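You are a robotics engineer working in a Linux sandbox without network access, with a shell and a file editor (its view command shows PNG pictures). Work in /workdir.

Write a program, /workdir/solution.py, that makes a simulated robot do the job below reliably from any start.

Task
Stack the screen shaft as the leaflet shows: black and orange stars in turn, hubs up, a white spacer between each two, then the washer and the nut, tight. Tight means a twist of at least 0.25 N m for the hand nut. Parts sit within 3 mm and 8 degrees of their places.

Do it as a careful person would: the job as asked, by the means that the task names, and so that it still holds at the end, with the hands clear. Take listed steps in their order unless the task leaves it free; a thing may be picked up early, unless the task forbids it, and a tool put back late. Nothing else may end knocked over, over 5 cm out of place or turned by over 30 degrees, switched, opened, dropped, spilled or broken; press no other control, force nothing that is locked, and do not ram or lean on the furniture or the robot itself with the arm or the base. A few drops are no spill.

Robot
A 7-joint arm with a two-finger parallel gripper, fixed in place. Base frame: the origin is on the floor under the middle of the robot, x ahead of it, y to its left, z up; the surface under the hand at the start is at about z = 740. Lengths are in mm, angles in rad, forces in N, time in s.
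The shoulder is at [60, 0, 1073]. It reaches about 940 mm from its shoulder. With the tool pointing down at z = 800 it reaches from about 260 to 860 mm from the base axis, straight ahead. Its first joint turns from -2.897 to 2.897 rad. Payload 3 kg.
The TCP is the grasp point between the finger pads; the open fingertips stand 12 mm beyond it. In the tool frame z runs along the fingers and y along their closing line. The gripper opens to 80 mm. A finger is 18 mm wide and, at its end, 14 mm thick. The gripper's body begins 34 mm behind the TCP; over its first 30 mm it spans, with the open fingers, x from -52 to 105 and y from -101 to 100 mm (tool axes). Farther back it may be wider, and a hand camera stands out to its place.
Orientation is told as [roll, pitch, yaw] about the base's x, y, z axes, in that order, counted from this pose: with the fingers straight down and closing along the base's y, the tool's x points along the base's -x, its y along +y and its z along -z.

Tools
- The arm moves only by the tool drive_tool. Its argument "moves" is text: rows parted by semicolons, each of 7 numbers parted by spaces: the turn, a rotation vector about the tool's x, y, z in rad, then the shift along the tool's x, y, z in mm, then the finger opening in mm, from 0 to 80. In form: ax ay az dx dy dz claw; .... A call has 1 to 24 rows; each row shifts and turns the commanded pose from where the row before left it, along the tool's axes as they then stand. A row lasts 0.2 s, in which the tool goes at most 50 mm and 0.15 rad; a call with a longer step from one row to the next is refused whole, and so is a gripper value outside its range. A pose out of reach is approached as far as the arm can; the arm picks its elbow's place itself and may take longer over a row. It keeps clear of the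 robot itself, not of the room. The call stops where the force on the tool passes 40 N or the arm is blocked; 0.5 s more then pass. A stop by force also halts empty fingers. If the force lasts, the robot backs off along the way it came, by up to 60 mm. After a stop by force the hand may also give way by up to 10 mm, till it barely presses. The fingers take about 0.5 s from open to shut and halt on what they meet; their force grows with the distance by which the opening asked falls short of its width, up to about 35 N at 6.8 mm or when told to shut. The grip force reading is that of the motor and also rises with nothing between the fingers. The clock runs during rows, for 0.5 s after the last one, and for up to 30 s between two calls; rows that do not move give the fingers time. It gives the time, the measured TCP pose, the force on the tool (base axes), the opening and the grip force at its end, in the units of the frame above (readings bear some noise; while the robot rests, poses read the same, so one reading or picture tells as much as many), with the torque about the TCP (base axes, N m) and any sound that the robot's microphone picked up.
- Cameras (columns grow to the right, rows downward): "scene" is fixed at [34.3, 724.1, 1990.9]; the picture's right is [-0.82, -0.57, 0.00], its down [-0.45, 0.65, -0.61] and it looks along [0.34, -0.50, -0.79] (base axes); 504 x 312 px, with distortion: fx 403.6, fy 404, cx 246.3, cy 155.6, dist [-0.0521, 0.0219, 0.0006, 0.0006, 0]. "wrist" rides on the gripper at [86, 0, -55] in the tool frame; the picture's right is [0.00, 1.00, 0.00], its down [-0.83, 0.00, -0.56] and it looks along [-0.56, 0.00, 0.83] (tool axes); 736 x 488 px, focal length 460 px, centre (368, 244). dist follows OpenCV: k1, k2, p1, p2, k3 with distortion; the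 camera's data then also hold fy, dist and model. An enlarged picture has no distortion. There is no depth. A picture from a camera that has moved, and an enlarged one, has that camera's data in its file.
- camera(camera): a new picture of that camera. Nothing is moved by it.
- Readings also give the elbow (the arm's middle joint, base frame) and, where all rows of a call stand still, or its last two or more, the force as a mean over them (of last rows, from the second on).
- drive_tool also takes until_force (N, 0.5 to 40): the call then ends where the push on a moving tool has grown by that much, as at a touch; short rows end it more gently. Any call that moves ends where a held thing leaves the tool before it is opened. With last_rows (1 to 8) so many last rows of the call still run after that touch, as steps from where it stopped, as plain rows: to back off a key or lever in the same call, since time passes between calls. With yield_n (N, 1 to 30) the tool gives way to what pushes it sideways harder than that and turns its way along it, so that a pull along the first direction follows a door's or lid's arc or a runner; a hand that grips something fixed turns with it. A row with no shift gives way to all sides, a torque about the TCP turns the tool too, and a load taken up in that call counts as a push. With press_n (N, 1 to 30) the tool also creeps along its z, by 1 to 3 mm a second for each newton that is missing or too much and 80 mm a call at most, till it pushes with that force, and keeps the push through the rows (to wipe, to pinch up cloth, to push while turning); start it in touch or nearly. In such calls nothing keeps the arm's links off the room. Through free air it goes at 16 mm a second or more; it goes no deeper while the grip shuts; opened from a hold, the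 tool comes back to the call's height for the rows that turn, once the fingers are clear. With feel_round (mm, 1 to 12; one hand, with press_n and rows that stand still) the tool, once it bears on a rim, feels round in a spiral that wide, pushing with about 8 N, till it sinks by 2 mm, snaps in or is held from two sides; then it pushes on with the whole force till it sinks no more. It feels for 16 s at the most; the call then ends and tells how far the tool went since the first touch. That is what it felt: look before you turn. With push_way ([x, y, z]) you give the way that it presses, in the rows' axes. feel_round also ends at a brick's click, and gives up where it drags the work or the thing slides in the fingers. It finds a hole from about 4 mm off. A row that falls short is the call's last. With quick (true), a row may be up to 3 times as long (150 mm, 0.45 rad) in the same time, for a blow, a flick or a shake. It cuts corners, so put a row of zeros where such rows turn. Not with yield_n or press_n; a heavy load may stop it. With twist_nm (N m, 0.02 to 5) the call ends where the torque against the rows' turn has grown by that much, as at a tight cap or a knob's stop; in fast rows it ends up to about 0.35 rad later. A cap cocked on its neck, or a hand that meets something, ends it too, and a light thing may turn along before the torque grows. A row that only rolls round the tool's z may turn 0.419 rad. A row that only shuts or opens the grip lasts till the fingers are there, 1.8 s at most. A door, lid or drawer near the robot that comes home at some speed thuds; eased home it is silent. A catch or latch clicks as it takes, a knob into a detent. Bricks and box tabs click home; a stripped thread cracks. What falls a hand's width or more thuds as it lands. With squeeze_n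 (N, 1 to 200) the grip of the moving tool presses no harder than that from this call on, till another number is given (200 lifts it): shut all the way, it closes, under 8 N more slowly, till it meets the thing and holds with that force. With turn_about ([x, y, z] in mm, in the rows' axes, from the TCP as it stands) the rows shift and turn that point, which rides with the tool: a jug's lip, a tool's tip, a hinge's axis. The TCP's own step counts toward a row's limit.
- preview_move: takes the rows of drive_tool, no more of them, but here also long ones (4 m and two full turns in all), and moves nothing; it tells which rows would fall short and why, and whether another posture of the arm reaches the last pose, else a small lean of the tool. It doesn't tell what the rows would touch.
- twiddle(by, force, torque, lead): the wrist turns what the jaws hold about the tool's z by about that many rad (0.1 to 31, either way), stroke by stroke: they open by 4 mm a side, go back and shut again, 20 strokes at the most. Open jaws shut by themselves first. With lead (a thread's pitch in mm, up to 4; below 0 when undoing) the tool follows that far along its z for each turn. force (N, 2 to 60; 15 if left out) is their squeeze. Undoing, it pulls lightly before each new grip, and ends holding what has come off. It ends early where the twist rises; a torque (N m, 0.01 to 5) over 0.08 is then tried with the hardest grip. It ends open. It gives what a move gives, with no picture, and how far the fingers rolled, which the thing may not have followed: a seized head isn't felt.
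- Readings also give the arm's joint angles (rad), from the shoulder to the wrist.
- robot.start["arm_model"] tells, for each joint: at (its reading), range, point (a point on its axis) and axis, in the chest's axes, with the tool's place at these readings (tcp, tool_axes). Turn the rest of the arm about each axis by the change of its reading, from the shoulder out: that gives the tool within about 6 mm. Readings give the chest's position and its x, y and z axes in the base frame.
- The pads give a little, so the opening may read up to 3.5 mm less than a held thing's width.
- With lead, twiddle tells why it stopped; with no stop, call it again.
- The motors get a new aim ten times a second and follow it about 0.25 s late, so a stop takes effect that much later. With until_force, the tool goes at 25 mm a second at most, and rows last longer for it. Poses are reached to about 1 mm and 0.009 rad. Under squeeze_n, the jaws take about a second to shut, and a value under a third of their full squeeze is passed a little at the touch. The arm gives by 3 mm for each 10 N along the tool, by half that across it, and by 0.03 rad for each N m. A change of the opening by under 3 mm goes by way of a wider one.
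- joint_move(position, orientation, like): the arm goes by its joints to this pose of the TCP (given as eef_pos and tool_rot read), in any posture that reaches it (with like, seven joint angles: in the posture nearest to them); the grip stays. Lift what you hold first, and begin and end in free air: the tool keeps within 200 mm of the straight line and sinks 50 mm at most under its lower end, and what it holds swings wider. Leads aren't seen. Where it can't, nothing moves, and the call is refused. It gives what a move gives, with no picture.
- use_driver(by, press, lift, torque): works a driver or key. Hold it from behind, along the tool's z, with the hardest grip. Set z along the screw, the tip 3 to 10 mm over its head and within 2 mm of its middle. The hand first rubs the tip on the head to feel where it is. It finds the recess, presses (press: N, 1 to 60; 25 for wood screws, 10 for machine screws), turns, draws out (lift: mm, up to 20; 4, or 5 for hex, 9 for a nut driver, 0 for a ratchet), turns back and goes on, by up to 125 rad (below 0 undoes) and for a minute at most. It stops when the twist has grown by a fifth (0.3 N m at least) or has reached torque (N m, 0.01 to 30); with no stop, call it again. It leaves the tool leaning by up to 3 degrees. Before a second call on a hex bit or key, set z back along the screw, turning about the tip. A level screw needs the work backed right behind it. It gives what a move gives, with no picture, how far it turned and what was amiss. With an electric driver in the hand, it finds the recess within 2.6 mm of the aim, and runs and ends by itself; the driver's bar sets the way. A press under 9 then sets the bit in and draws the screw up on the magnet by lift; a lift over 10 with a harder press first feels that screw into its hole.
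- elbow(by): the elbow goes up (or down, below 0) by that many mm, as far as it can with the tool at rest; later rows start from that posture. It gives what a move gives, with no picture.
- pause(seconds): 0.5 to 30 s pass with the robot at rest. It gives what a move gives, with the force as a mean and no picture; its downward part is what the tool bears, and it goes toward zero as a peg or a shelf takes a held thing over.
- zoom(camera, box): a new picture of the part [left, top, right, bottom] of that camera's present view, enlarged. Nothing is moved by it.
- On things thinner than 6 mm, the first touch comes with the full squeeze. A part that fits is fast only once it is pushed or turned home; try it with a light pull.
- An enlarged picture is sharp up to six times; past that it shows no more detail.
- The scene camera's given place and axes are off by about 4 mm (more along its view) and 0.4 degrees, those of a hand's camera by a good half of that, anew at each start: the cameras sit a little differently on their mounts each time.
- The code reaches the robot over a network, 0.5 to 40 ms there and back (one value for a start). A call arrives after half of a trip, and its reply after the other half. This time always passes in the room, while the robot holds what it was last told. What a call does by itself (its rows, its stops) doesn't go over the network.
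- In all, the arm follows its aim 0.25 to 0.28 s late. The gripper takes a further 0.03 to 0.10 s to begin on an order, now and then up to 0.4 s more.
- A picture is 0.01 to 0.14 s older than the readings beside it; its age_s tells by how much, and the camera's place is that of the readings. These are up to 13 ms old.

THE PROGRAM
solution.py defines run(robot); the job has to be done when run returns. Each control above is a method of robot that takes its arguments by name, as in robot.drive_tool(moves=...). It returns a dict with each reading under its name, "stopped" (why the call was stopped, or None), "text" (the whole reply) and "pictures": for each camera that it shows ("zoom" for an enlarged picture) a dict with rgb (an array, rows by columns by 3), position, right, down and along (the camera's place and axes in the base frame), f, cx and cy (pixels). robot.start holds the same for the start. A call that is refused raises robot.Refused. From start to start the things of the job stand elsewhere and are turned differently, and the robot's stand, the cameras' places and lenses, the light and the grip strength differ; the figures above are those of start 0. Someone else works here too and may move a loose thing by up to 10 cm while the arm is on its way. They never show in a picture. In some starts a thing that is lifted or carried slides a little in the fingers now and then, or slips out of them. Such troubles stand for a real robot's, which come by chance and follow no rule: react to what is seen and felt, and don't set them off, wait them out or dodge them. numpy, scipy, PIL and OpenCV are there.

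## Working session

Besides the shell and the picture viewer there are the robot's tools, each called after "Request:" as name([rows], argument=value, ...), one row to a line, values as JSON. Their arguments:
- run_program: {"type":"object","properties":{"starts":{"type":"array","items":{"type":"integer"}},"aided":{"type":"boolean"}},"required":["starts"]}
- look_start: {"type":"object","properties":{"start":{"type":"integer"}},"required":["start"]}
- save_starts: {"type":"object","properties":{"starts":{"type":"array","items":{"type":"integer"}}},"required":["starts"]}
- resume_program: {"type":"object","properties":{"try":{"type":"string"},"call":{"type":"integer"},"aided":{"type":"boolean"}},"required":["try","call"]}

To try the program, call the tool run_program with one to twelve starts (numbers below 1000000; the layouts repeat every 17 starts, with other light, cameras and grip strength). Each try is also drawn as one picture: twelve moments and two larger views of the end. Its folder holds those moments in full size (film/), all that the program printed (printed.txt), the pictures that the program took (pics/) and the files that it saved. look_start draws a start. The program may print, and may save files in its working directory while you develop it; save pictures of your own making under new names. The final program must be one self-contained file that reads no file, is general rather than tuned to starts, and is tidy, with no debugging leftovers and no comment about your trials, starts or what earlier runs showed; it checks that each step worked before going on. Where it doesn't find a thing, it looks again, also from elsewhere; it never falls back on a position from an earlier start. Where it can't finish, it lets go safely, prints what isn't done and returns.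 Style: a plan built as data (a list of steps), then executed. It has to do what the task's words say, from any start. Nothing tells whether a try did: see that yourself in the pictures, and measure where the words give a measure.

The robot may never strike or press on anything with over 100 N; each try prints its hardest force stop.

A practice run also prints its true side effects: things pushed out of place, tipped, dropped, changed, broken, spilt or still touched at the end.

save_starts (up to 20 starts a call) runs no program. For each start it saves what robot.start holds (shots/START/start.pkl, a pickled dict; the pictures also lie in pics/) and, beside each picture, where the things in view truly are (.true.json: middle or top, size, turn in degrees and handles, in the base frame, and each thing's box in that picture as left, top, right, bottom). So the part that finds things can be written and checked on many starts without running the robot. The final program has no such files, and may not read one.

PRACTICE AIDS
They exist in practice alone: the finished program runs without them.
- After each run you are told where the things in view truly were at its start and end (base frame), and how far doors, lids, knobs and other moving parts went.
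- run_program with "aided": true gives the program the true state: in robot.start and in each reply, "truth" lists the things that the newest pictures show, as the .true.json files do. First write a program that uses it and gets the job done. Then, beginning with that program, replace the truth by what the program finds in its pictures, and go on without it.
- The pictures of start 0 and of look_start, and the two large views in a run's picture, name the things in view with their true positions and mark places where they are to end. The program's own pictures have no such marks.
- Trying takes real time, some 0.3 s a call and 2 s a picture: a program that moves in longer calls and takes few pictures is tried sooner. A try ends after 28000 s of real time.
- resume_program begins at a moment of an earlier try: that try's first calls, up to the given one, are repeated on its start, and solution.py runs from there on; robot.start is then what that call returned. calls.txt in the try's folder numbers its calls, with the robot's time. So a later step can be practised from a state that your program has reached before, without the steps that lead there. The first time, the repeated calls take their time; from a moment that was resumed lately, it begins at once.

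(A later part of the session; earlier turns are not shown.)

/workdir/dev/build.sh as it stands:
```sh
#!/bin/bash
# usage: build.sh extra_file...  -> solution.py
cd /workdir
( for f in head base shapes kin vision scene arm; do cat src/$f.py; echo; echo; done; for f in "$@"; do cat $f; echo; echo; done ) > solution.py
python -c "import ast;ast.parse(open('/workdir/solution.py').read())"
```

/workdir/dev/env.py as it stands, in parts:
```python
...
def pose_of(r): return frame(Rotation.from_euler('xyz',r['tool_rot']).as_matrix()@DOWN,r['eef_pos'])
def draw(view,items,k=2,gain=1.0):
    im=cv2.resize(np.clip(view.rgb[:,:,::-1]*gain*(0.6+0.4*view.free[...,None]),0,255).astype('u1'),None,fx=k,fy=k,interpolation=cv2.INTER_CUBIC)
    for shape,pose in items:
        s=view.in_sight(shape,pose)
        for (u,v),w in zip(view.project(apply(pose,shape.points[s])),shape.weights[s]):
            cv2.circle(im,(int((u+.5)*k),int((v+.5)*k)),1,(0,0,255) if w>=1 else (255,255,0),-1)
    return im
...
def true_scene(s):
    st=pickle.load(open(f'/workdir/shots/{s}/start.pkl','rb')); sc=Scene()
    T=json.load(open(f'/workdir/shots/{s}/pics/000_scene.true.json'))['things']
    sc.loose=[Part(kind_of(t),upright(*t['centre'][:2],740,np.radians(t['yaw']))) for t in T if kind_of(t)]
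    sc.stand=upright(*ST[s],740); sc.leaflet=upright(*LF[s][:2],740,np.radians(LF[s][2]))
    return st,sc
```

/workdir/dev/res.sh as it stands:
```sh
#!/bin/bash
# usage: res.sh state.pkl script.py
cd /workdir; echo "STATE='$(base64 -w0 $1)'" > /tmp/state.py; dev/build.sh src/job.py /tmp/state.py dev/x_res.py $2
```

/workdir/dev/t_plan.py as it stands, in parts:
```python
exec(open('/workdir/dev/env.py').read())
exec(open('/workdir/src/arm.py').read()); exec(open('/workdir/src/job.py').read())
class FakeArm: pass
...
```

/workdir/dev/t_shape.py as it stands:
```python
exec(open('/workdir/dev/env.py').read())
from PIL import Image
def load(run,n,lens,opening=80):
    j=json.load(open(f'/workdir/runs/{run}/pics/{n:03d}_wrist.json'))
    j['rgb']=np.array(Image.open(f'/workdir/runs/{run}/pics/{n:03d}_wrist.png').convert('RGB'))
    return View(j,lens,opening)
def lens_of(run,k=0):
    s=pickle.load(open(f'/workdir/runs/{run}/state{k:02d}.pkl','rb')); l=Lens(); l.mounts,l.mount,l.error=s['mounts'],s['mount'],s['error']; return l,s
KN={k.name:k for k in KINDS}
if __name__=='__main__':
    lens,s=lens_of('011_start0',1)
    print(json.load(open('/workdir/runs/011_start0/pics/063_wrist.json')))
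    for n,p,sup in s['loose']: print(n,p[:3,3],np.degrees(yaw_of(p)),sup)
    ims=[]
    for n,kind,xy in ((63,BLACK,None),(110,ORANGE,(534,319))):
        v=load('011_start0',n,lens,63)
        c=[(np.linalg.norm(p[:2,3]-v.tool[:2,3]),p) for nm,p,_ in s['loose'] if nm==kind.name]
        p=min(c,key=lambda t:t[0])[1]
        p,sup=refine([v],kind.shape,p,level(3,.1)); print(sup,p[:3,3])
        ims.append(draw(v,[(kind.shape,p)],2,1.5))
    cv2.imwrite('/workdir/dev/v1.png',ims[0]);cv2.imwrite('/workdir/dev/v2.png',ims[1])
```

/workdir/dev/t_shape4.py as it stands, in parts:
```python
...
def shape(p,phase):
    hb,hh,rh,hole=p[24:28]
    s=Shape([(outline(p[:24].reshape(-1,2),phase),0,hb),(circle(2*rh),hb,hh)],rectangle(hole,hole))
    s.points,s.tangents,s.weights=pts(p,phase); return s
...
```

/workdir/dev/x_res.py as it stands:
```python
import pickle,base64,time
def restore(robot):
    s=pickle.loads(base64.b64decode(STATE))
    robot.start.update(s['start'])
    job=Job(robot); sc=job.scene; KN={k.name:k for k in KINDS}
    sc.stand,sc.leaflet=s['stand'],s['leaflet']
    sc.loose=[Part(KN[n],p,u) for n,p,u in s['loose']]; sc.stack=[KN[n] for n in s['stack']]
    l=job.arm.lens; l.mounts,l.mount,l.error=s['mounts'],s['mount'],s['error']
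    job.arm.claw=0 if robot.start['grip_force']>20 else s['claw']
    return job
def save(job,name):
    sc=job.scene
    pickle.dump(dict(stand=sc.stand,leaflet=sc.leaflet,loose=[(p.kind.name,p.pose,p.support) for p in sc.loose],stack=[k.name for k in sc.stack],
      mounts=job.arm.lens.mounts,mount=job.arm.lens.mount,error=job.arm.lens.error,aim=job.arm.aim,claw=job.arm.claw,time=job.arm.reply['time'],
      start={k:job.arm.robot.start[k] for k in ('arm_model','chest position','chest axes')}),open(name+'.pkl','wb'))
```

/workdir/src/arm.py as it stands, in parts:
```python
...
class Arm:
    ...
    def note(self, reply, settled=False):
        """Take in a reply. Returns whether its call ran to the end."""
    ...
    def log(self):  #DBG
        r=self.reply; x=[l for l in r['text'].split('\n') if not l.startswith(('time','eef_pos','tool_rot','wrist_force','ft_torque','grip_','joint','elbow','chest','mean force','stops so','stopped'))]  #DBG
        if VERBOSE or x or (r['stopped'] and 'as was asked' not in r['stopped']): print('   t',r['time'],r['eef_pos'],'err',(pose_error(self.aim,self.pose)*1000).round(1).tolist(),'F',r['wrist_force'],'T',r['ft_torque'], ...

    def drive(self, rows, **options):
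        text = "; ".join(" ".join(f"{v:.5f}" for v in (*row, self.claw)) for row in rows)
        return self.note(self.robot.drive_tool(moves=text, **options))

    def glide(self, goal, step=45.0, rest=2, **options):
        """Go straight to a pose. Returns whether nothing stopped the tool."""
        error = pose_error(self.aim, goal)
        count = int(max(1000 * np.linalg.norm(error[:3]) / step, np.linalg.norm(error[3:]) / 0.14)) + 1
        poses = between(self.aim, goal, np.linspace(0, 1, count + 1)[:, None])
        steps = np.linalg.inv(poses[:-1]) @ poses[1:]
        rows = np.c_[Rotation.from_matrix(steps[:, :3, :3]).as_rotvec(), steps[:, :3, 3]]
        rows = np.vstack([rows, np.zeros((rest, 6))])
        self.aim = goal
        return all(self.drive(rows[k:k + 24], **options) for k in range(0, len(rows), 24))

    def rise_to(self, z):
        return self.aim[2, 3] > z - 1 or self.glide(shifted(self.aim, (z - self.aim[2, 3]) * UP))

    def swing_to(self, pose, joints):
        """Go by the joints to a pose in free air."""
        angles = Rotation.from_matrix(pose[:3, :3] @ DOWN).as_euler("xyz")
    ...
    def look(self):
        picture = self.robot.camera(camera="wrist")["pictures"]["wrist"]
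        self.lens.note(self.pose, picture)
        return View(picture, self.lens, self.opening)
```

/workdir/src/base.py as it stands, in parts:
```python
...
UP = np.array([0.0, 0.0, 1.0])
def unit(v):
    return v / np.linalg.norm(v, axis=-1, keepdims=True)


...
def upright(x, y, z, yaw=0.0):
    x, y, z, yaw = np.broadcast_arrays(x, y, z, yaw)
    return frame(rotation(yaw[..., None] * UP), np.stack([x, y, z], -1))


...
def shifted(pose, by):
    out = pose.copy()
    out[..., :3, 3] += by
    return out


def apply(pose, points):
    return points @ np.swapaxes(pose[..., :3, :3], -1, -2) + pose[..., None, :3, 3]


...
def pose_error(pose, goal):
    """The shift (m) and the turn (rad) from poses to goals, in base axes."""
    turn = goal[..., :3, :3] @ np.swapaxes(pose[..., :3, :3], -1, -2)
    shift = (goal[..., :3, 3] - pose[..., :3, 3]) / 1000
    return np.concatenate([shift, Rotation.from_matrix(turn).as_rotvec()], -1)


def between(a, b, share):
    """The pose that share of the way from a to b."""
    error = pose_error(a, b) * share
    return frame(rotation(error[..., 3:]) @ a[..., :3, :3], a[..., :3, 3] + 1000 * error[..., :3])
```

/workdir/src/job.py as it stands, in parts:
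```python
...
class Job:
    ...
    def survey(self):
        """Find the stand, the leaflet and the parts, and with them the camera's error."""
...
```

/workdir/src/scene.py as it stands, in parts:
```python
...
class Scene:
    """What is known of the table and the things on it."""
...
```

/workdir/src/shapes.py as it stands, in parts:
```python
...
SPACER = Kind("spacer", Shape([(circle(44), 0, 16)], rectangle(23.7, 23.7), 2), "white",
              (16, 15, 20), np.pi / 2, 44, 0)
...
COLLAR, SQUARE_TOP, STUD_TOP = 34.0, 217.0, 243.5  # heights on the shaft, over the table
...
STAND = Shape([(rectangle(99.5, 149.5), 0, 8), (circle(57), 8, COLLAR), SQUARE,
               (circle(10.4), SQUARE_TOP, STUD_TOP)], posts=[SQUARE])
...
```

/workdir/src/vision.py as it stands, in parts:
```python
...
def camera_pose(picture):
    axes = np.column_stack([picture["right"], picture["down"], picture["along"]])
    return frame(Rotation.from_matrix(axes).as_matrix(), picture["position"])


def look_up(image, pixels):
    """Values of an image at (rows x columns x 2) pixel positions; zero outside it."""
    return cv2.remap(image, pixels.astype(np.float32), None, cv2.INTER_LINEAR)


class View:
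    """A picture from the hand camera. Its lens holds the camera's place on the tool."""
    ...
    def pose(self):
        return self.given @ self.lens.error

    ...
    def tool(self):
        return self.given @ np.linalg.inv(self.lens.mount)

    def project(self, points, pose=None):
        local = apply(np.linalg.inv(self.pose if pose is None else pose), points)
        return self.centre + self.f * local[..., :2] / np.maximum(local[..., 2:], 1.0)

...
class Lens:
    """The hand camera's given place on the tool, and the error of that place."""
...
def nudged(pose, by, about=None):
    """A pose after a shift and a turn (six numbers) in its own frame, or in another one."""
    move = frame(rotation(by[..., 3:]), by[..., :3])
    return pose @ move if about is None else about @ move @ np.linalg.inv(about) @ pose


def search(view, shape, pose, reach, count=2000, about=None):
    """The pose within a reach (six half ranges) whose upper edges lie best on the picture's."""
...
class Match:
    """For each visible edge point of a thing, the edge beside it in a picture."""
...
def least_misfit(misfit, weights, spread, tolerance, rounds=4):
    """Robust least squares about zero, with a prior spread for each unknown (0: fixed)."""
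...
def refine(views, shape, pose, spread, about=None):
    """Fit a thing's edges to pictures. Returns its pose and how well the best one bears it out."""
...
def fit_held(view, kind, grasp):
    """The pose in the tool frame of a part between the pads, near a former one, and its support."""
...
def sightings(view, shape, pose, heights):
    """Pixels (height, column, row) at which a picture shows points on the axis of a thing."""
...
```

```bash
cd /workdir; python - <<'E'
s=open('src/arm.py').read()
old=s[s.index("    def glide"):s.index("    def rise_to")]
new='''    def glide(self, goal, step=45.0, rest=2, **options):
        """Go straight to a pose. Returns whether nothing stopped the tool."""
        start, error = self.aim, pose_error(self.aim, goal)
        count = int(max(1000 * np.linalg.norm(error[:3]) / step, np.linalg.norm(error[3:]) / 0.14)) + 1
        poses = between(start, goal, np.linspace(0, 1, count + 1)[:, None])
        steps = np.linalg.inv(poses[:-1]) @ poses[1:]
        rows = np.c_[Rotation.from_matrix(steps[:, :3, :3]).as_rotvec(), steps[:, :3, 3]]
        rows = np.vstack([rows, np.zeros((rest, 6))])
        self.aim = goal
        if all(self.drive(rows[k:k + 24], **options) for k in range(0, len(rows), 24)):
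            return True
        if "lies on the row's line" in self.reply["text"]:
            self.aim = between(start, goal, pose_error(start, self.pose) @ error / (error @ error))
        return False

'''
s=s.replace(old,new); open('src/arm.py','w').write(s)
E
cat > /tmp/e.py <<'E'
VERBOSE=False
def run(robot):
    job=restore(robot); arm=job.arm
    grasp,sup=fit_held(arm.look(),SPACER,np.linalg.inv(arm.pose)@upright(590,-50,992.,0)); 
    print(sup,(arm.pose@grasp)[:3,3],grasp[:3,3])
    arm.swing_to(shifted(arm.pose,30*UP),arm.joints)
    def at(z,off=(0,0),yaw=0): return upright(590+off[0],-50+off[1],740+z,yaw)@np.linalg.inv(grasp)
    for off,yaw in (((0,0),0),((1.5,0),0),((-1.5,0),0),((0,1.5),0),((0,-1.5),0),((2.3,0),0),((0,-2.3),0),((1.5,1.5),0),((0,0),.04),((0,0),-.04),((0,0),.08),((0,0),-.08)):
        arm.glide(at(225,off,yaw)); p0=(arm.pose@grasp)[:2,3]-(590,-50)
        ok=arm.glide(at(200,off,yaw),until_force=20); r=arm.reply
        print(off,yaw,p0.round(1),ok,((arm.pose@grasp)[:3,3]-(590,-50,740)).round(1),r['wrist_force'],r['ft_torque'])
        arm.glide(at(225,off,yaw))
    g2,sup=fit_held(arm.look(),SPACER,grasp); print((1000*pose_error(grasp,g2)).round(1))
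E
dev/res.sh runs/012_start0/state06.pkl /tmp/e.py
```

```text
(no output)
```

Request:
resume_program(try="012_start0", call=161)

```text
start 0: the program ran to its end; ended at 287 s after 39 calls; force stops 0; side effects: screen spacer is still touched; picture: runs/016_start0/film.png
truly, at the start (base frame, mm): screen star middle [501.0, 127.0, 752.0], turned -73.0 degrees; star spacer middle [750.0, -174.0, 748.0], turned -60.0 degrees; screen star middle [514.0, -230.0, 752.0], turned -83.0 degrees; star spacer middle [667.0, -204.0, 748.0], turned -134.0 degrees; screen star middle [494.0, -434.0, 752.0], turned -90.0 degrees; star spacer middle [658.0, -349.0, 748.0], turned -57.0 degrees; screen star middle [533.0, 317.0, 752.0], turned -76.0 degrees; star spacer middle [787.0, -429.0, 748.0], turned -121.0 degrees; screen star middle [710.0, 180.0, 752.0], turned -40.0 degrees; end washer middle [721.0, -68.0, 745.0], turned -63.0 degrees; hand nut middle [763.0, 312.0, 750.0], turned -85.0 degrees
truly, at the end (base frame, mm): screen star middle [501.0, 127.0, 752.0], turned -73.0 degrees; screen star middle [514.0, -230.0, 752.0], turned -83.0 degrees; screen star middle [590.0, -50.0, 786.0], turned -90.0 degrees; star spacer middle [590.0, -54.0, 974.0], turned -10.0 degrees; screen star middle [590.0, -50.0, 826.0], turned -90.0 degrees; screen star middle [589.0, -50.0, 866.0], turned -89.0 degrees; hand nut middle [763.0, 312.0, 750.0], turned -85.0 degrees; leaflet middle [912.0, -12.0, 873.0], turned -90.0 degrees
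0.8223431706428528 [591.93786966 -51.40944173 991.01478856] [-0.34786145  0.28387583 13.48163044]
(0, 0) 0 [0.4 0.7] True [ -0.2   1.1 198.2] [2.5, 4.1, 0.3] [0.03, -0.04, -0.03]
(1.5, 0) 0 [ 1.1 -0.2] True [  0.9   1.3 200.1] [1.0, 3.1, 0.3] [0.04, -0.03, -0.01]
(-1.5, 0) 0 [-1.9 -1.1] True [ -0.4   0.9 202.8] [6.7, 3.9, 3.7] [0.06, -0.07, -0.02]
(0, 1.5) 0 [0.1 0.7] True [ -0.6   1.4 199.5] [0.7, 0.1, -0.2] [0.03, 0.03, -0.02]
(0, -1.5) 0 [-0.  -1.3] False [-1.000e-01 -1.000e-01  2.108e+02] [-1.2, -0.6, 1.4] [0.03, -0.02, 0.15]
(2.3, 0) 0 [1.8 0.9] False [1.800e+00 1.000e-01 2.136e+02] [-2.7, -0.8, 1.9] [0.0, 0.12, 0.04]
(0, -2.3) 0 [-0.5 -2.5] False [-1.000e-01 -2.500e+00  2.125e+02] [0.5, 1.3, 0.1] [-0.02, -0.03, -0.03]
(1.5, 1.5) 0 [1.9 0.5] False [ -0.   -0.6 210.8] [-1.1, -0.2, 2.3] [0.03, 0.03, 0.06]
(0, 0) 0.04 [-0.3 -2.1] True [  0.    0.3 204.5] [-5.1, 5.1, 11.9] [-0.01, 0.04, 0.38]
(0, 0) -0.04 [-0.9 -2.5] False [ -0.6  -2.5 212.1] [0.5, 0.3, 0.8] [-0.01, -0.01, -0.02]
(0, 0) 0.08 [-0.1 -2.8] True [  0.3  -1.8 207.7] [-5.6, 2.9, 15.7] [0.24, 0.18, 0.07]
(0, 0) -0.08 [ 0.2 -2.6] False [ 1.000e-01 -2.400e+00  2.114e+02] [1.2, 0.2, 2.3] [-0.05, 0.05, 0.07]
[-2.300e+00 -1.000e-01 -2.100e+00 -1.550e+01 -2.756e+02  1.291e+02]
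```

```bash
cd /workdir; cat > /tmp/v.py <<'E'
exec(open('/workdir/dev/t_shape.py').read().split("if __name__")[0])
lens,s=lens_of('012_start0',6)
ims=[]
for n,k,w,g in ((160,SPACER,42.8,13.6),(138,BLACK,44.8,26)):
    import os
    fs=sorted(int(f[-13:-10]) for f in glob.glob('/workdir/runs/012_start0/pics/*_wrist.png'))
    n=min(fs,key=lambda a:abs(a-n)); print(n)
    v=load('012_start0',n,lens,w); t=v.tool
    g0=np.linalg.inv(t)@upright(*t[:2,3],t[2,3]-g,0)
    g,sup=fit_held(v,k,g0); print(g[:3,3],sup,np.degrees(Rotation.from_matrix((t@g)[:3,:3]).as_rotvec()))
    ims.append(draw(v,[(k.shape,t@g)],4,1.3)[1150:,800:2150])
cv2.imwrite('/workdir/dev/v1.png',np.vstack(ims))
E
python /tmp/v.py
```

```text
155
[-5.82  1.09 14.26] 0.39712801575660706 [-26.05  14.61   5.51]
133
[-7.49  0.33 23.92] 0.08747997134923935 [-0.8   1.9  -2.72]
```

View /workdir/dev/v1.png

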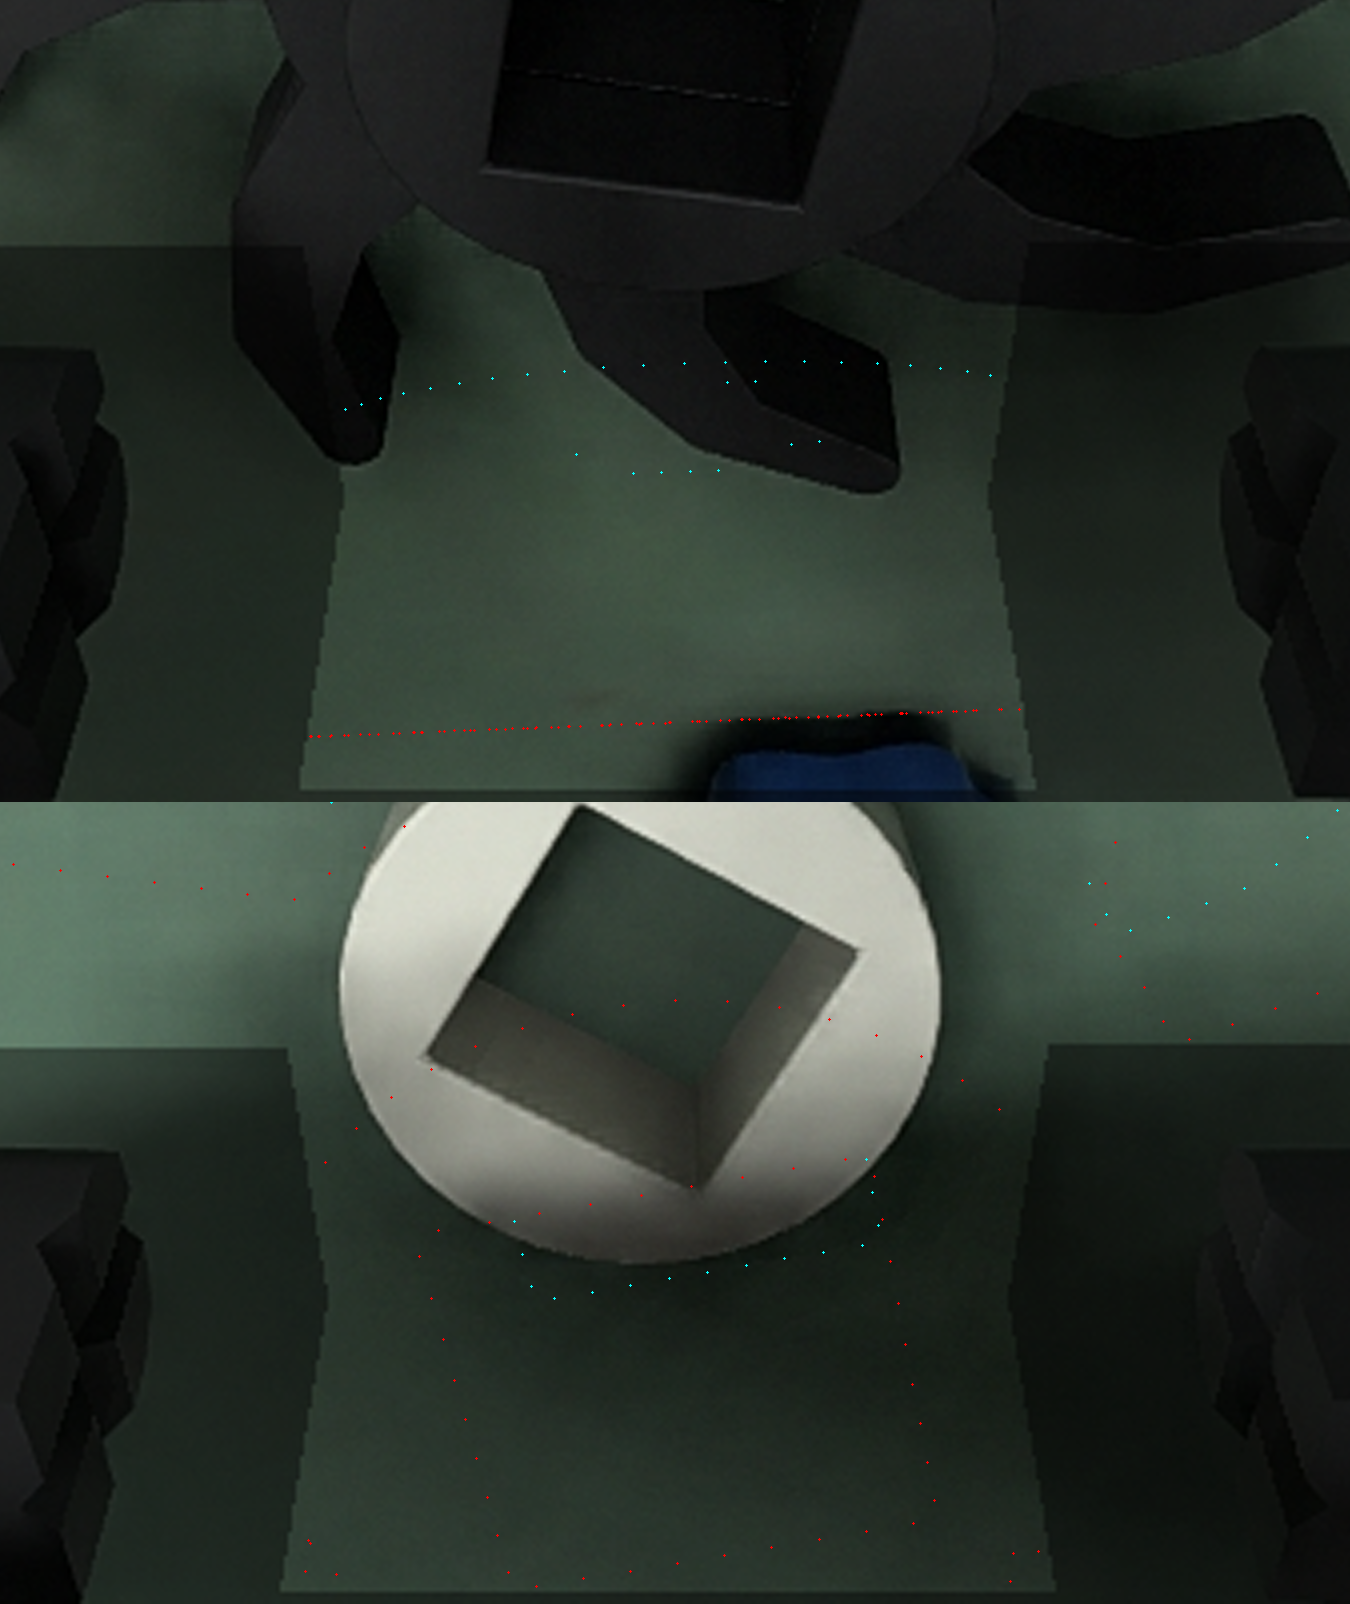

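```bash
cd /workdir; ls runs/012_start0/pics/*_wrist.png | tail -9 | xargs -n1 basename | tr '\n' ' '; cat > /tmp/v.py <<'E'
exec(open('/workdir/dev/t_shape.py').read().split("if __name__")[0])
lens,s=lens_of('012_start0',6)
ims=[]
fs=sorted(int(f[-13:-10]) for f in glob.glob('/workdir/runs/012_start0/pics/*_wrist.png'))
for n,k,w,g in ((fs[-1],SPACER,42.8,13.6),(fs[-5],BLACK,44.8,26)):
    v=load('012_start0',n,lens,w); t=v.tool
    g0=np.linalg.inv(t)@upright(*t[:2,3],t[2,3]-g,0)
    g,sup=fit_held(v,k,g0); print(g[:3,3],sup,np.degrees(Rotation.from_matrix((t@g)[:3,:3]).as_rotvec()))
    ims.append(draw(v,[(k.shape,t@g)],4,1.3)[1150:,800:2150])
cv2.imwrite('/workdir/dev/v1.png',np.vstack(ims))
E
python /tmp/v.py
```

```text
143_wrist.png 149_wrist.png 153_wrist.png 155_wrist.png 165_wrist.png 171_wrist.png 175_wrist.png 178_wrist.png 187_wrist.png [-0.99  0.39 13.53] 0.8914621472358704 [ 1.1  -0.39  0.45]
[ 0.28  0.27 25.6 ] 0.925224781036377 [0.07 0.19 0.93]
```

View /workdir/dev/v1.png

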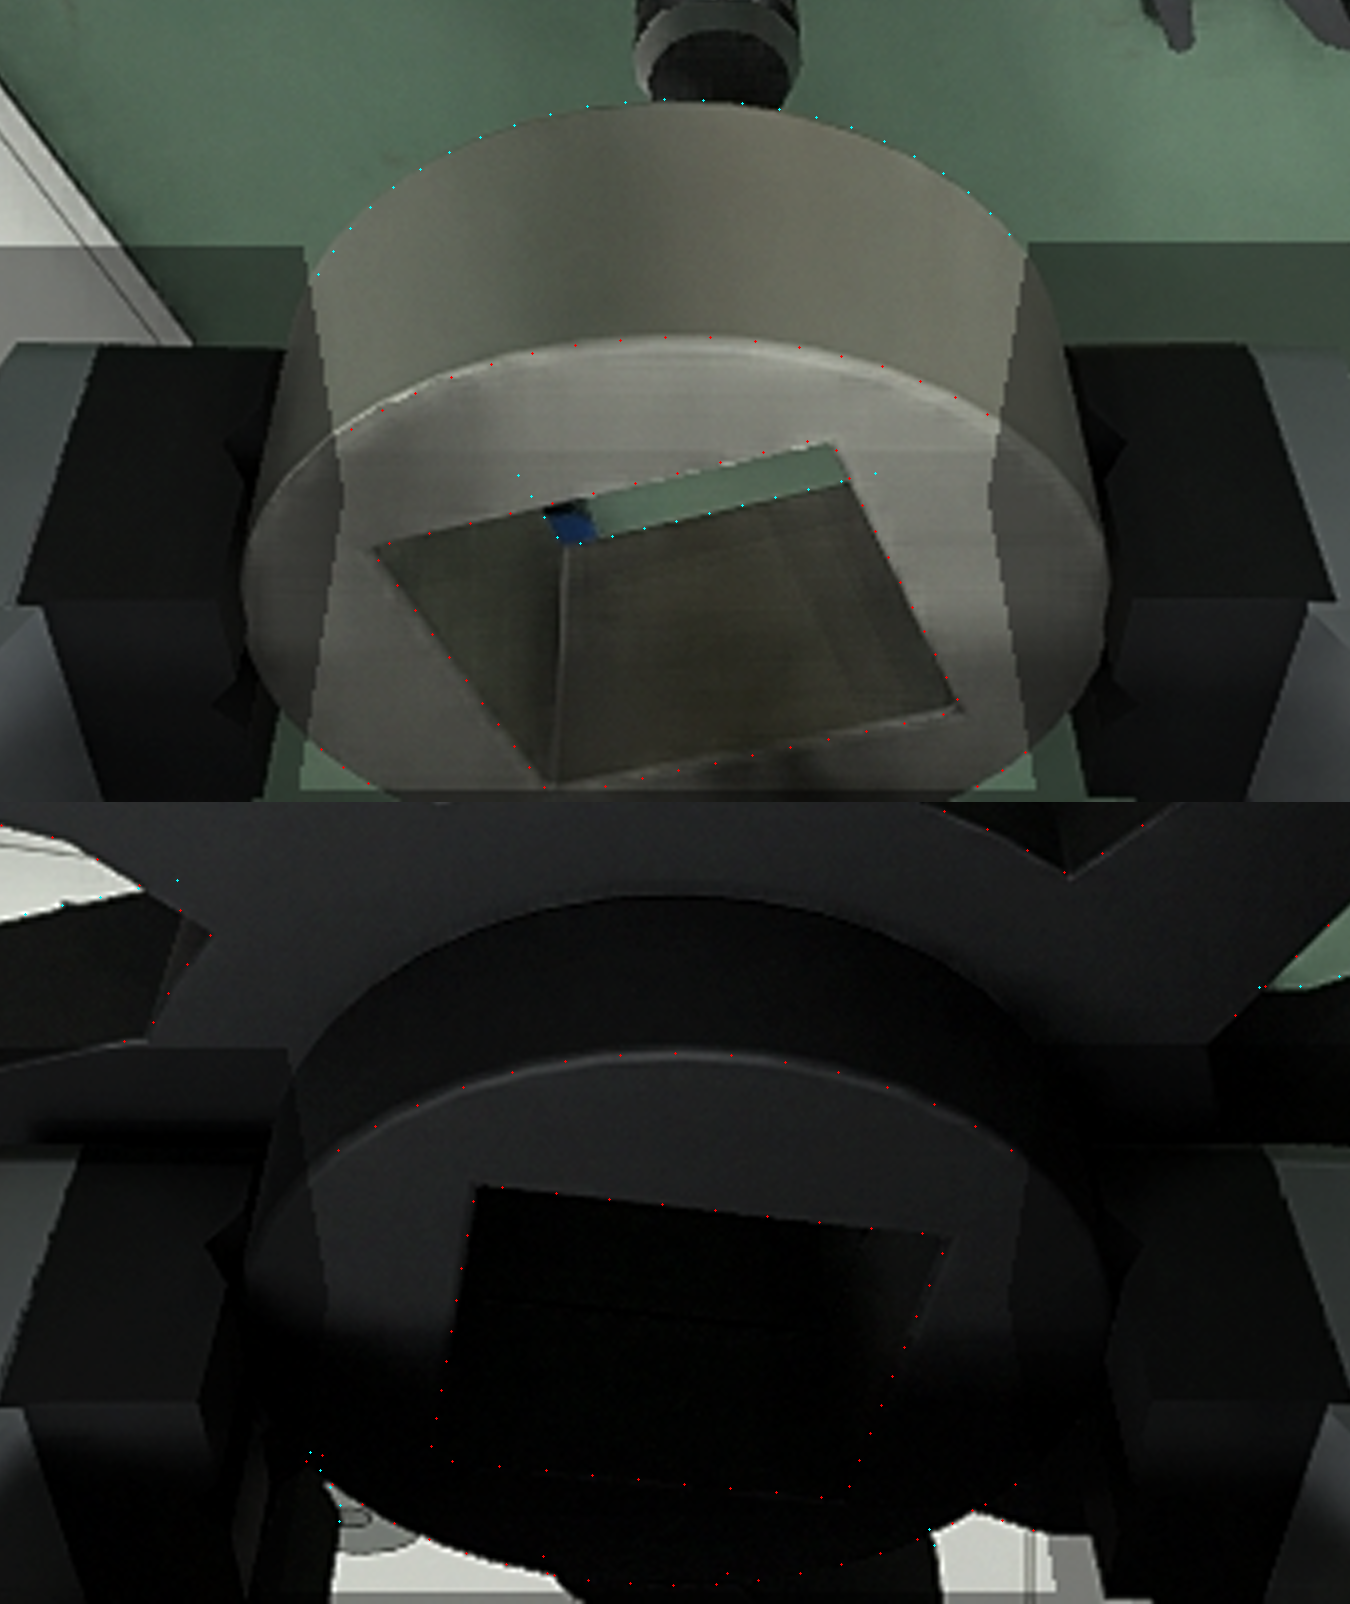

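```bash
cd /workdir; cat dev/t_survey.py | head -40; python - <<'E'
from PIL import Image
import numpy as np
fs=['runs/012_start0/pics/002_wrist.png','runs/012_start2/pics/004_wrist.png','runs/009_start12/pics/002_wrist.png','runs/007_start4/pics/002_wrist.png']
import os,glob
ims=[]
for f in fs:
    if not os.path.exists(f): f=sorted(glob.glob(os.path.dirname(f)+'/*wrist.png'))[1]
    i=np.array(Image.open(f).convert('RGB')).astype(float)
    c=np.hstack([i[350:488,60:250],i[350:488,490:680]])
    ims.append(255*(c/255)**.6)
m=np.vstack(ims[:3]).astype('u1')
Image.fromarray(m).resize((m.shape[1]*4,m.shape[0]*4),Image.BICUBIC).save('dev/v1.png')
E
```

```text
exec(open('/workdir/dev/env.py').read())
for s in map(int,sys.argv[1:]):
    d=pickle.load(open(f'runs/00{7 if s<9 else 9}_start{s}/survey.pkl','rb')); st=d['start']
    lens=Lens()
    for l in d['log']: lens.note(pose_of(l['last']),l['pic'])
    views=[View(l['pic'],lens,80) for l in d['log']]; wide=[views[1],views[0],views[2]]
    sc=Scene(); _,tr=true_scene(s)
    t0=time.time(); sc.stand=find_stand(wide,740); t1=time.time(); sc.leaflet=find_leaflet(wide,740); t2=time.time()
    for v in wide: sc.note(v)
    t3=time.time()
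    poses=calibrate(lens,views,[(STAND,sc.stand,(COLLAR,SQUARE_TOP))]+[(p.kind.shape,p.pose,(p.kind.shape.height,)) for p in sc.loose]); t4=time.time()
    print(s,'stand',poses[0][:3,3]-tr.stand[:3,3],round(np.degrees(yaw_of(poses[0])),2),'n',len(sc.loose),'t',np.diff([t0,t1,t2,t3,t4]).round(1),'lens',lens.error[:3,3],Rotation.from_matrix(lens.error[:3,:3]).as_rotvec(degrees=True))
    out=[]
    for q,p in zip(sc.loose,poses[1:]):
        k=q.kind; t=min((t for t in tr.loose if t.kind is k),key=lambda t:np.linalg.norm(p[:3,3]-t.place))
        out.append('%s %.2f (%.1f %.1f %.0f)'%(k.name[:2],q.support,*(p[:2,3]-t.place[:2]),np.degrees(wrap(yaw_of(p)-yaw_of(t.pose),k.period)) if k.period else 0))
    print('    ',' '.join(o for o,q in zip(out,sc.loose) if q.support<0.75 or q.kind in (WASHER,NUT)))
```

View /workdir/dev/v1.png

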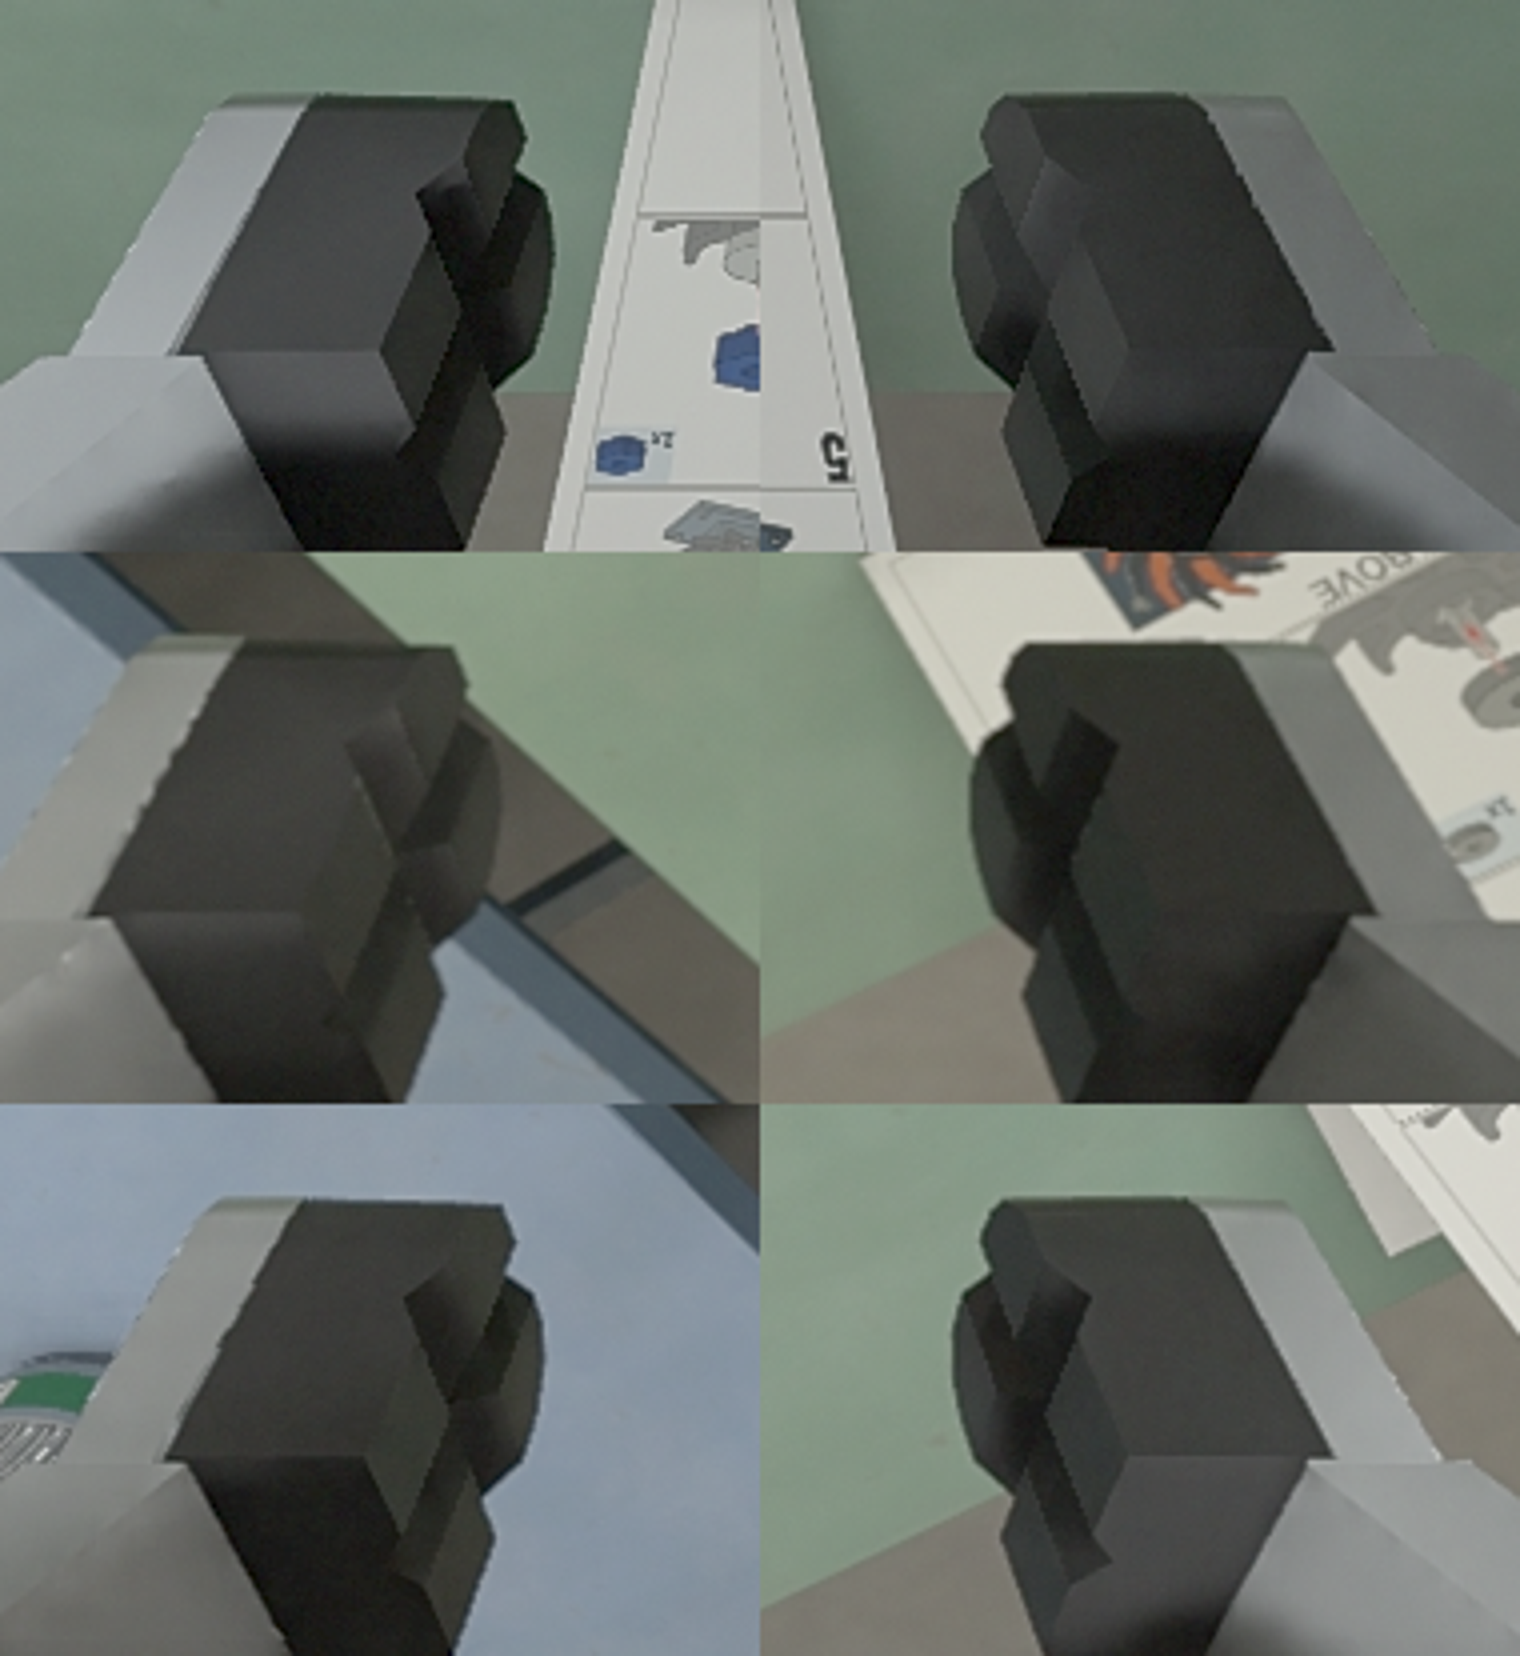

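```bash
cd /workdir; cat > dev/t_fing.py <<'E'
exec(open('/workdir/dev/t_shape.py').read().split("if __name__")[0])
def line(rgb,a,b,reach):
    a,b=np.array(a,float),np.array(b,float); t=unit(b-a); n=np.array([-t[1],t[0]])
    best=None
    off=np.arange(-reach,reach,.25); s=np.linspace(0,1,30)
    for tilt in np.linspace(-2,2,17):
        P=(a+np.outer(s,b-a)+np.outer((s-.5)*tilt,n))[:,None]+off[:,None]*n
        prof=np.log(look_up(rgb,P).mean(2)+10).mean(0)
        g=prof[6:]-prof[:-6]; k=g.argmax()
        if best is None or g[k]>best[0]: best=(g[k],off[k+3],tilt)
    g,o,tilt=best
    return a+n*(o-tilt/2),b+n*(o+tilt/2),g
def cross(l1,l2):
    h=lambda l:np.cross(np.r_[l[0],1],np.r_[l[1],1]); p=np.cross(h(l1),h(l2)); return p[:2]/p[2]
def marks(v,w=80):
    cam=v.lens.mount@v.lens.error; out=[]
    for side in (-1,1):
        P=lambda y,z:v.project(np.array([[8,side*(w/2+y),z]]),cam)[0]
        e=[(P(6,11.5),P(1.5,11.5)),(P(8,-3),P(8,9))]
        ls=[line(v.rgb,*(x if side>0 else x[::-1]),14) for x in e]
        out.append(np.r_[cross(*ls),ls[0][2],ls[1][2],np.degrees(np.arctan2(*abs(ls[1][1]-ls[1][0])))])
    return np.array(out)
if __name__=='__main__':
  res=[]
  for s in range(17):
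    d=pickle.load(open(f'runs/00{7 if s<9 else 9}_start{s}/survey.pkl','rb'))
    lens=Lens()
    for l in d['log']: lens.note(pose_of(l['last']),l['pic'])
    views=[View(l['pic'],lens,80) for l in d['log']]
    m=np.array([marks(v) for v in views]); med=np.median(m,0)
    print(s,views[0].f,med.ravel(),'sd',m[:,:,:2].std(0).ravel())
E
python dev/t_fing.py
```

```text
0 459.7 [137.25 373.36   1.07   0.98  27.43 598.2  372.25   0.86   1.06  28.34] sd [0.15 0.26 0.14 0.26]
1 459.7 [131.6  377.65   1.22   1.11  28.02 601.73 377.33   1.01   1.3   28.51] sd [0.21 0.32 0.24 0.37]
2 459.7 [130.52 372.89   0.81   0.02  28.21 606.12 371.77   0.77   0.77  29.  ] sd [14.5   0.56  0.24  0.44]
3 459.7 [128.36 373.84   1.03   0.01  25.85 589.78 371.71   0.73   0.99  27.47] sd [8.11 1.59 0.17 0.3 ]
4 459.7 [124.93 377.29   0.77   0.32  29.12 605.3  376.41   0.61   0.66  28.94] sd [2.51 4.51 0.26 0.4 ]
5 459.7 [145.78 370.55   0.01   0.56  27.62 593.13 373.2    0.01   0.55  28.1 ] sd [3.61 7.2  2.48 4.63]
6 459.7 [138.24 372.25   0.86   0.77  27.82 604.1  371.3    0.69   0.83  28.55] sd [0.41 0.74 0.19 0.05]
7 459.7 [126.94 377.22   1.01   0.81  29.03 590.76 377.94   0.8    1.01  26.67] sd [4.58 8.31 0.15 0.28]
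8 459.7 [138.18 372.43   1.04   0.89  27.58 604.26 372.88   0.89   0.99  28.54] sd [1.11 2.15 0.22 0.41]
9 459.7 [137.6  363.09   0.08   0.48  28.74 594.18 366.05   0.01   0.49  28.17] sd [ 6.29 10.48  5.58 10.37]
10 459.7 [142.36 364.61   1.     0.94  27.2  597.68 364.91   0.81   1.05  28.24] sd [0.38 0.59 0.18 0.11]
11 459.7 [147.81 373.59   0.01   0.93  26.62 598.95 362.64   0.13   0.82  28.85] sd [3.21 6.06 4.91 8.91]
12 459.7 [134.33 373.46   1.04   0.9   27.73 598.22 372.44   0.78   1.03  28.13] sd [0.15 0.25 0.11 0.21]
13 459.7 [139.69 371.73   0.94   0.9   27.62 601.37 374.84   0.69   0.96  27.99] sd [0.17 0.23 0.11 0.21]
14 459.7 [132.13 368.38   0.92   0.92  28.07 583.19 366.48   0.78   0.01  26.25] sd [0.23 0.29 7.23 0.46]
15 459.7 [121.92 387.57   0.06   0.11  28.87 608.75 382.71   0.45   0.58  28.7 ] sd [4.11 7.28 0.49 0.77]
16 459.7 [153.09 370.92   0.9    0.84  25.69 598.06 370.74   0.68   1.03  27.84] sd [0.19 0.23 0.15 0.28]
```

```bash
cd /workdir; cat > dev/t_fing2.py <<'E'
exec(open('/workdir/dev/t_shape.py').read().split("if __name__")[0])
import os
from scipy.optimize import least_squares
class Edges:
    def __init__(self,lines):
        lines=np.array(lines,float); share=np.linspace(0,1,12)[:,None,None]
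        self.points=(lines[:,0]+share*(lines[:,1]-lines[:,0])).reshape(-1,3)
        self.tangents=np.tile(unit(lines[:,1]-lines[:,0]),(12,1)); self.weights=np.ones(len(self.points))
    def exposed(self,eye): return True
def model(p,w=80):
    x,tip,y0,y1,o0,o1,rear=p
    L=[((x,1.5,tip),(x,7,tip)),((x,y0,9),(x,y1,-3)),((x,o0,9),(x,o1,-3)),((x,6,rear),(x,11,rear))]
    return Edges([[(a,s*(w/2+b),c) for a,b,c in l] for l in L for s in (-1,1)])
def bare(v):
    b=copy(v); b.free=np.ones_like(v.free); b.contrasts={}; return b
if not os.path.exists('/tmp/cal.pkl'):
  D=[]
  for s in range(17):
    d=pickle.load(open(f'runs/00{7 if s<9 else 9}_start{s}/survey.pkl','rb'))
    lens=Lens()
    for l in d['log']: lens.note(pose_of(l['last']),l['pic'])
    views=[View(l['pic'],lens,80) for l in d['log']]
    sc=Scene(); _,tr=true_scene(s); sc.stand=tr.stand; sc.leaflet=tr.leaflet
    for v in views[:3]: sc.note(v)
    things=[(STAND,sc.stand,(COLLAR,SQUARE_TOP))]+[(p.kind.shape,p.pose,(p.kind.shape.height,)) for p in sc.loose]
    seen=[(k,n,*g) for k,t in enumerate(things) for n,v in enumerate(views) for g in sightings(v,*t)]
    D.append(dict(mount=lens.mount,pics=[l['pic'] for l in d['log']],seen=seen,poses=np.array([t[1] for t in things])))
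    print(s,len(seen),flush=True)
  pickle.dump(D,open('/tmp/cal.pkl','wb'))
D=pickle.load(open('/tmp/cal.pkl','rb'))
def solve(d,truth,hand=None,p=None,wf=1.0):
    lens=Lens(); lens.mount=d['mount']; v0=View(d['pics'][0],lens,80); seen=d['seen']; poses=d['poses']
    given=np.array([camera_pose(q) for q in d['pics']])
    thing,picture=np.array(seen,int)[:,:2].T; marks,pixels=np.array(seen)[:,2,None,None]*UP,np.array(seen)[:,3:]
    spread=np.concatenate([(2.5,2.5,2.5,.005,.005,.005,.01 if truth else 1.0),(.01,.01) if truth else (10,10)]+[(10,10)]*(len(poses)-1)+[(.3,.3,.3,.001,.001,.001)]*len(given))
    def unpack(x):
        moves,sways=np.split(x[7:],[2*len(poses)]); error=nudged(np.eye(4),x[:6])
        return error,shifted(poses,np.c_[moves.reshape(-1,2),np.full(len(poses),x[6])]),nudged(given@error,sways.reshape(-1,6))
    def misfit(x):
        e,placed,cams=unpack(x)
        r=(v0.project(apply(placed[thing],marks),cams[picture])[:,0]-pixels).ravel()
        return r if hand is None else np.concatenate([r]+[m.misfit(np.eye(4),lens.mount@e) for m in hand])
    w=np.full(2*len(seen),6.)
    if hand is not None: w=np.concatenate([w]+[m.weights*wf for m in hand])
    x=least_misfit(misfit,w,spread,.8,12); return x,unpack(x)
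if __name__=='__main__':
  p=np.array([8,11.5,8,8,12.5,13,-4.])
  for d in D:
    d['lens']=Lens(); d['lens'].mount=d['mount']; x,(e,pl,_)=solve(d,True); d['lens'].error=e; d['x']=x
    d['views']=[bare(View(q,d['lens'],80)) for q in d['pics'][:3]]
  for it in range(3):
    M=model(p); rows=[]
    for s,d in enumerate(D):
      d['m']=[]; o=[]
      for v in d['views']:
        about=v.pose@upright(0,0,95.)
        q=search(v,M,v.tool,np.array([3,3,4,0,0,.005]),1500,about)
        q,sup=refine([v],M,q,np.array([2,2,2,0,0,.005]),about); m=Match(v,M,q,4 if it<2 else 2); d['m'].append(m); o.append(sup)
      d['sup']=o
    def res(z):
      P=model(np.r_[8,z[:6]]).points; out=[]
      for s,d in enumerate(D):
        by=z[6+4*s:10+4*s]
        for m in d['m']:
            m.points=P; about=m.view.pose@upright(0,0,95.)
            out.append(m.misfit(nudged(m.view.tool,np.r_[by[:3],0,0,by[3]/300],about))*np.sqrt(m.weights))
        out.append(by*.5)
      return np.concatenate(out)
    r=least_squares(res,np.r_[p[1:],np.zeros(68)],loss='soft_l1',f_scale=.7,max_nfev=20); p=np.r_[8,r.x[:6]]
    print(p,np.median(abs(r.fun))); B=r.x[6:].reshape(-1,4); print(B.mean(0),B.std(0))
  for s,d in enumerate(D): print(s,d['x'][:3],B[s],np.round(d['sup'],2))
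  v=D[0]['views'][0]; cv2.imwrite('dev/v1.png',draw(v,[(model(p),v.tool)],3,1.8)[1000:,200:2000])
E
time python dev/t_fing2.py
```

```text
0 60
1 59
2 55
3 57
4 55
5 57
6 60
7 54
8 59
9 49
10 53
11 51
12 54
13 49
14 54
15 53
16 53
[ 8.    7.68  8.17  8.21 12.72 12.82 -7.55] 0.4982057714953806
[ 0.87 -0.72  0.23 -0.16] [1.52 0.69 1.7  0.25]
[  8.   -43.59 -12.36 -12.12  -9.89  -9.51 -52.28] 0.3154750990507664
[  0.02 -41.55   0.74  -0.21] [0.54 0.5  0.91 0.25]Traceback (most recent call last):
  File "/workdir/dev/t_fing2.py", line 69, in <module>
    r=least_squares(res,np.r_[p[1:],np.zeros(68)],loss='soft_l1',f_scale=.7,max_nfev=20); p=np.r_[8,r.x[:6]]
    return func(*args, **kwargs)
    vector_fun = VectorFunction(
        fun_wrapped,
    ...<6 lines>...
        workers=workers
    )
    self._update_fun()
    ~~~~~~~~~~~~~~~~^^
    self.f = self.fun_wrapped(xp_copy(self.x))
             ~~~~~~~~~~~~~~~~^^^^^^^^^^^^^^^^^
    return np.atleast_1d(self.fun(x))
                         ~~~~~~~~^^^
    return self.f(x, *self.args, **self.kwargs)
           ~~~~~~^^^^^^^^^^^^^^^^^^^^^^^^^^^^^^
  File "/workdir/dev/t_fing2.py", line 66, in res
    out.append(m.misfit(nudged(m.view.tool,np.r_[by[:3],0,0,by[3]/300],about))*np.sqrt(m.weights))
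               ~~~~~~~~^^^^^^^^^^^^^^^^^^^^^^^^^^^^^^^^^^^^^^^^^^^^^^^^^^^^^^^
  File "vision", line 174, in misfit
ValueError: operands could not be broadcast together with shapes (96,2) (48,2) 

real	7m51.770s
user	6m48.690s
sys	0m6.157s
```

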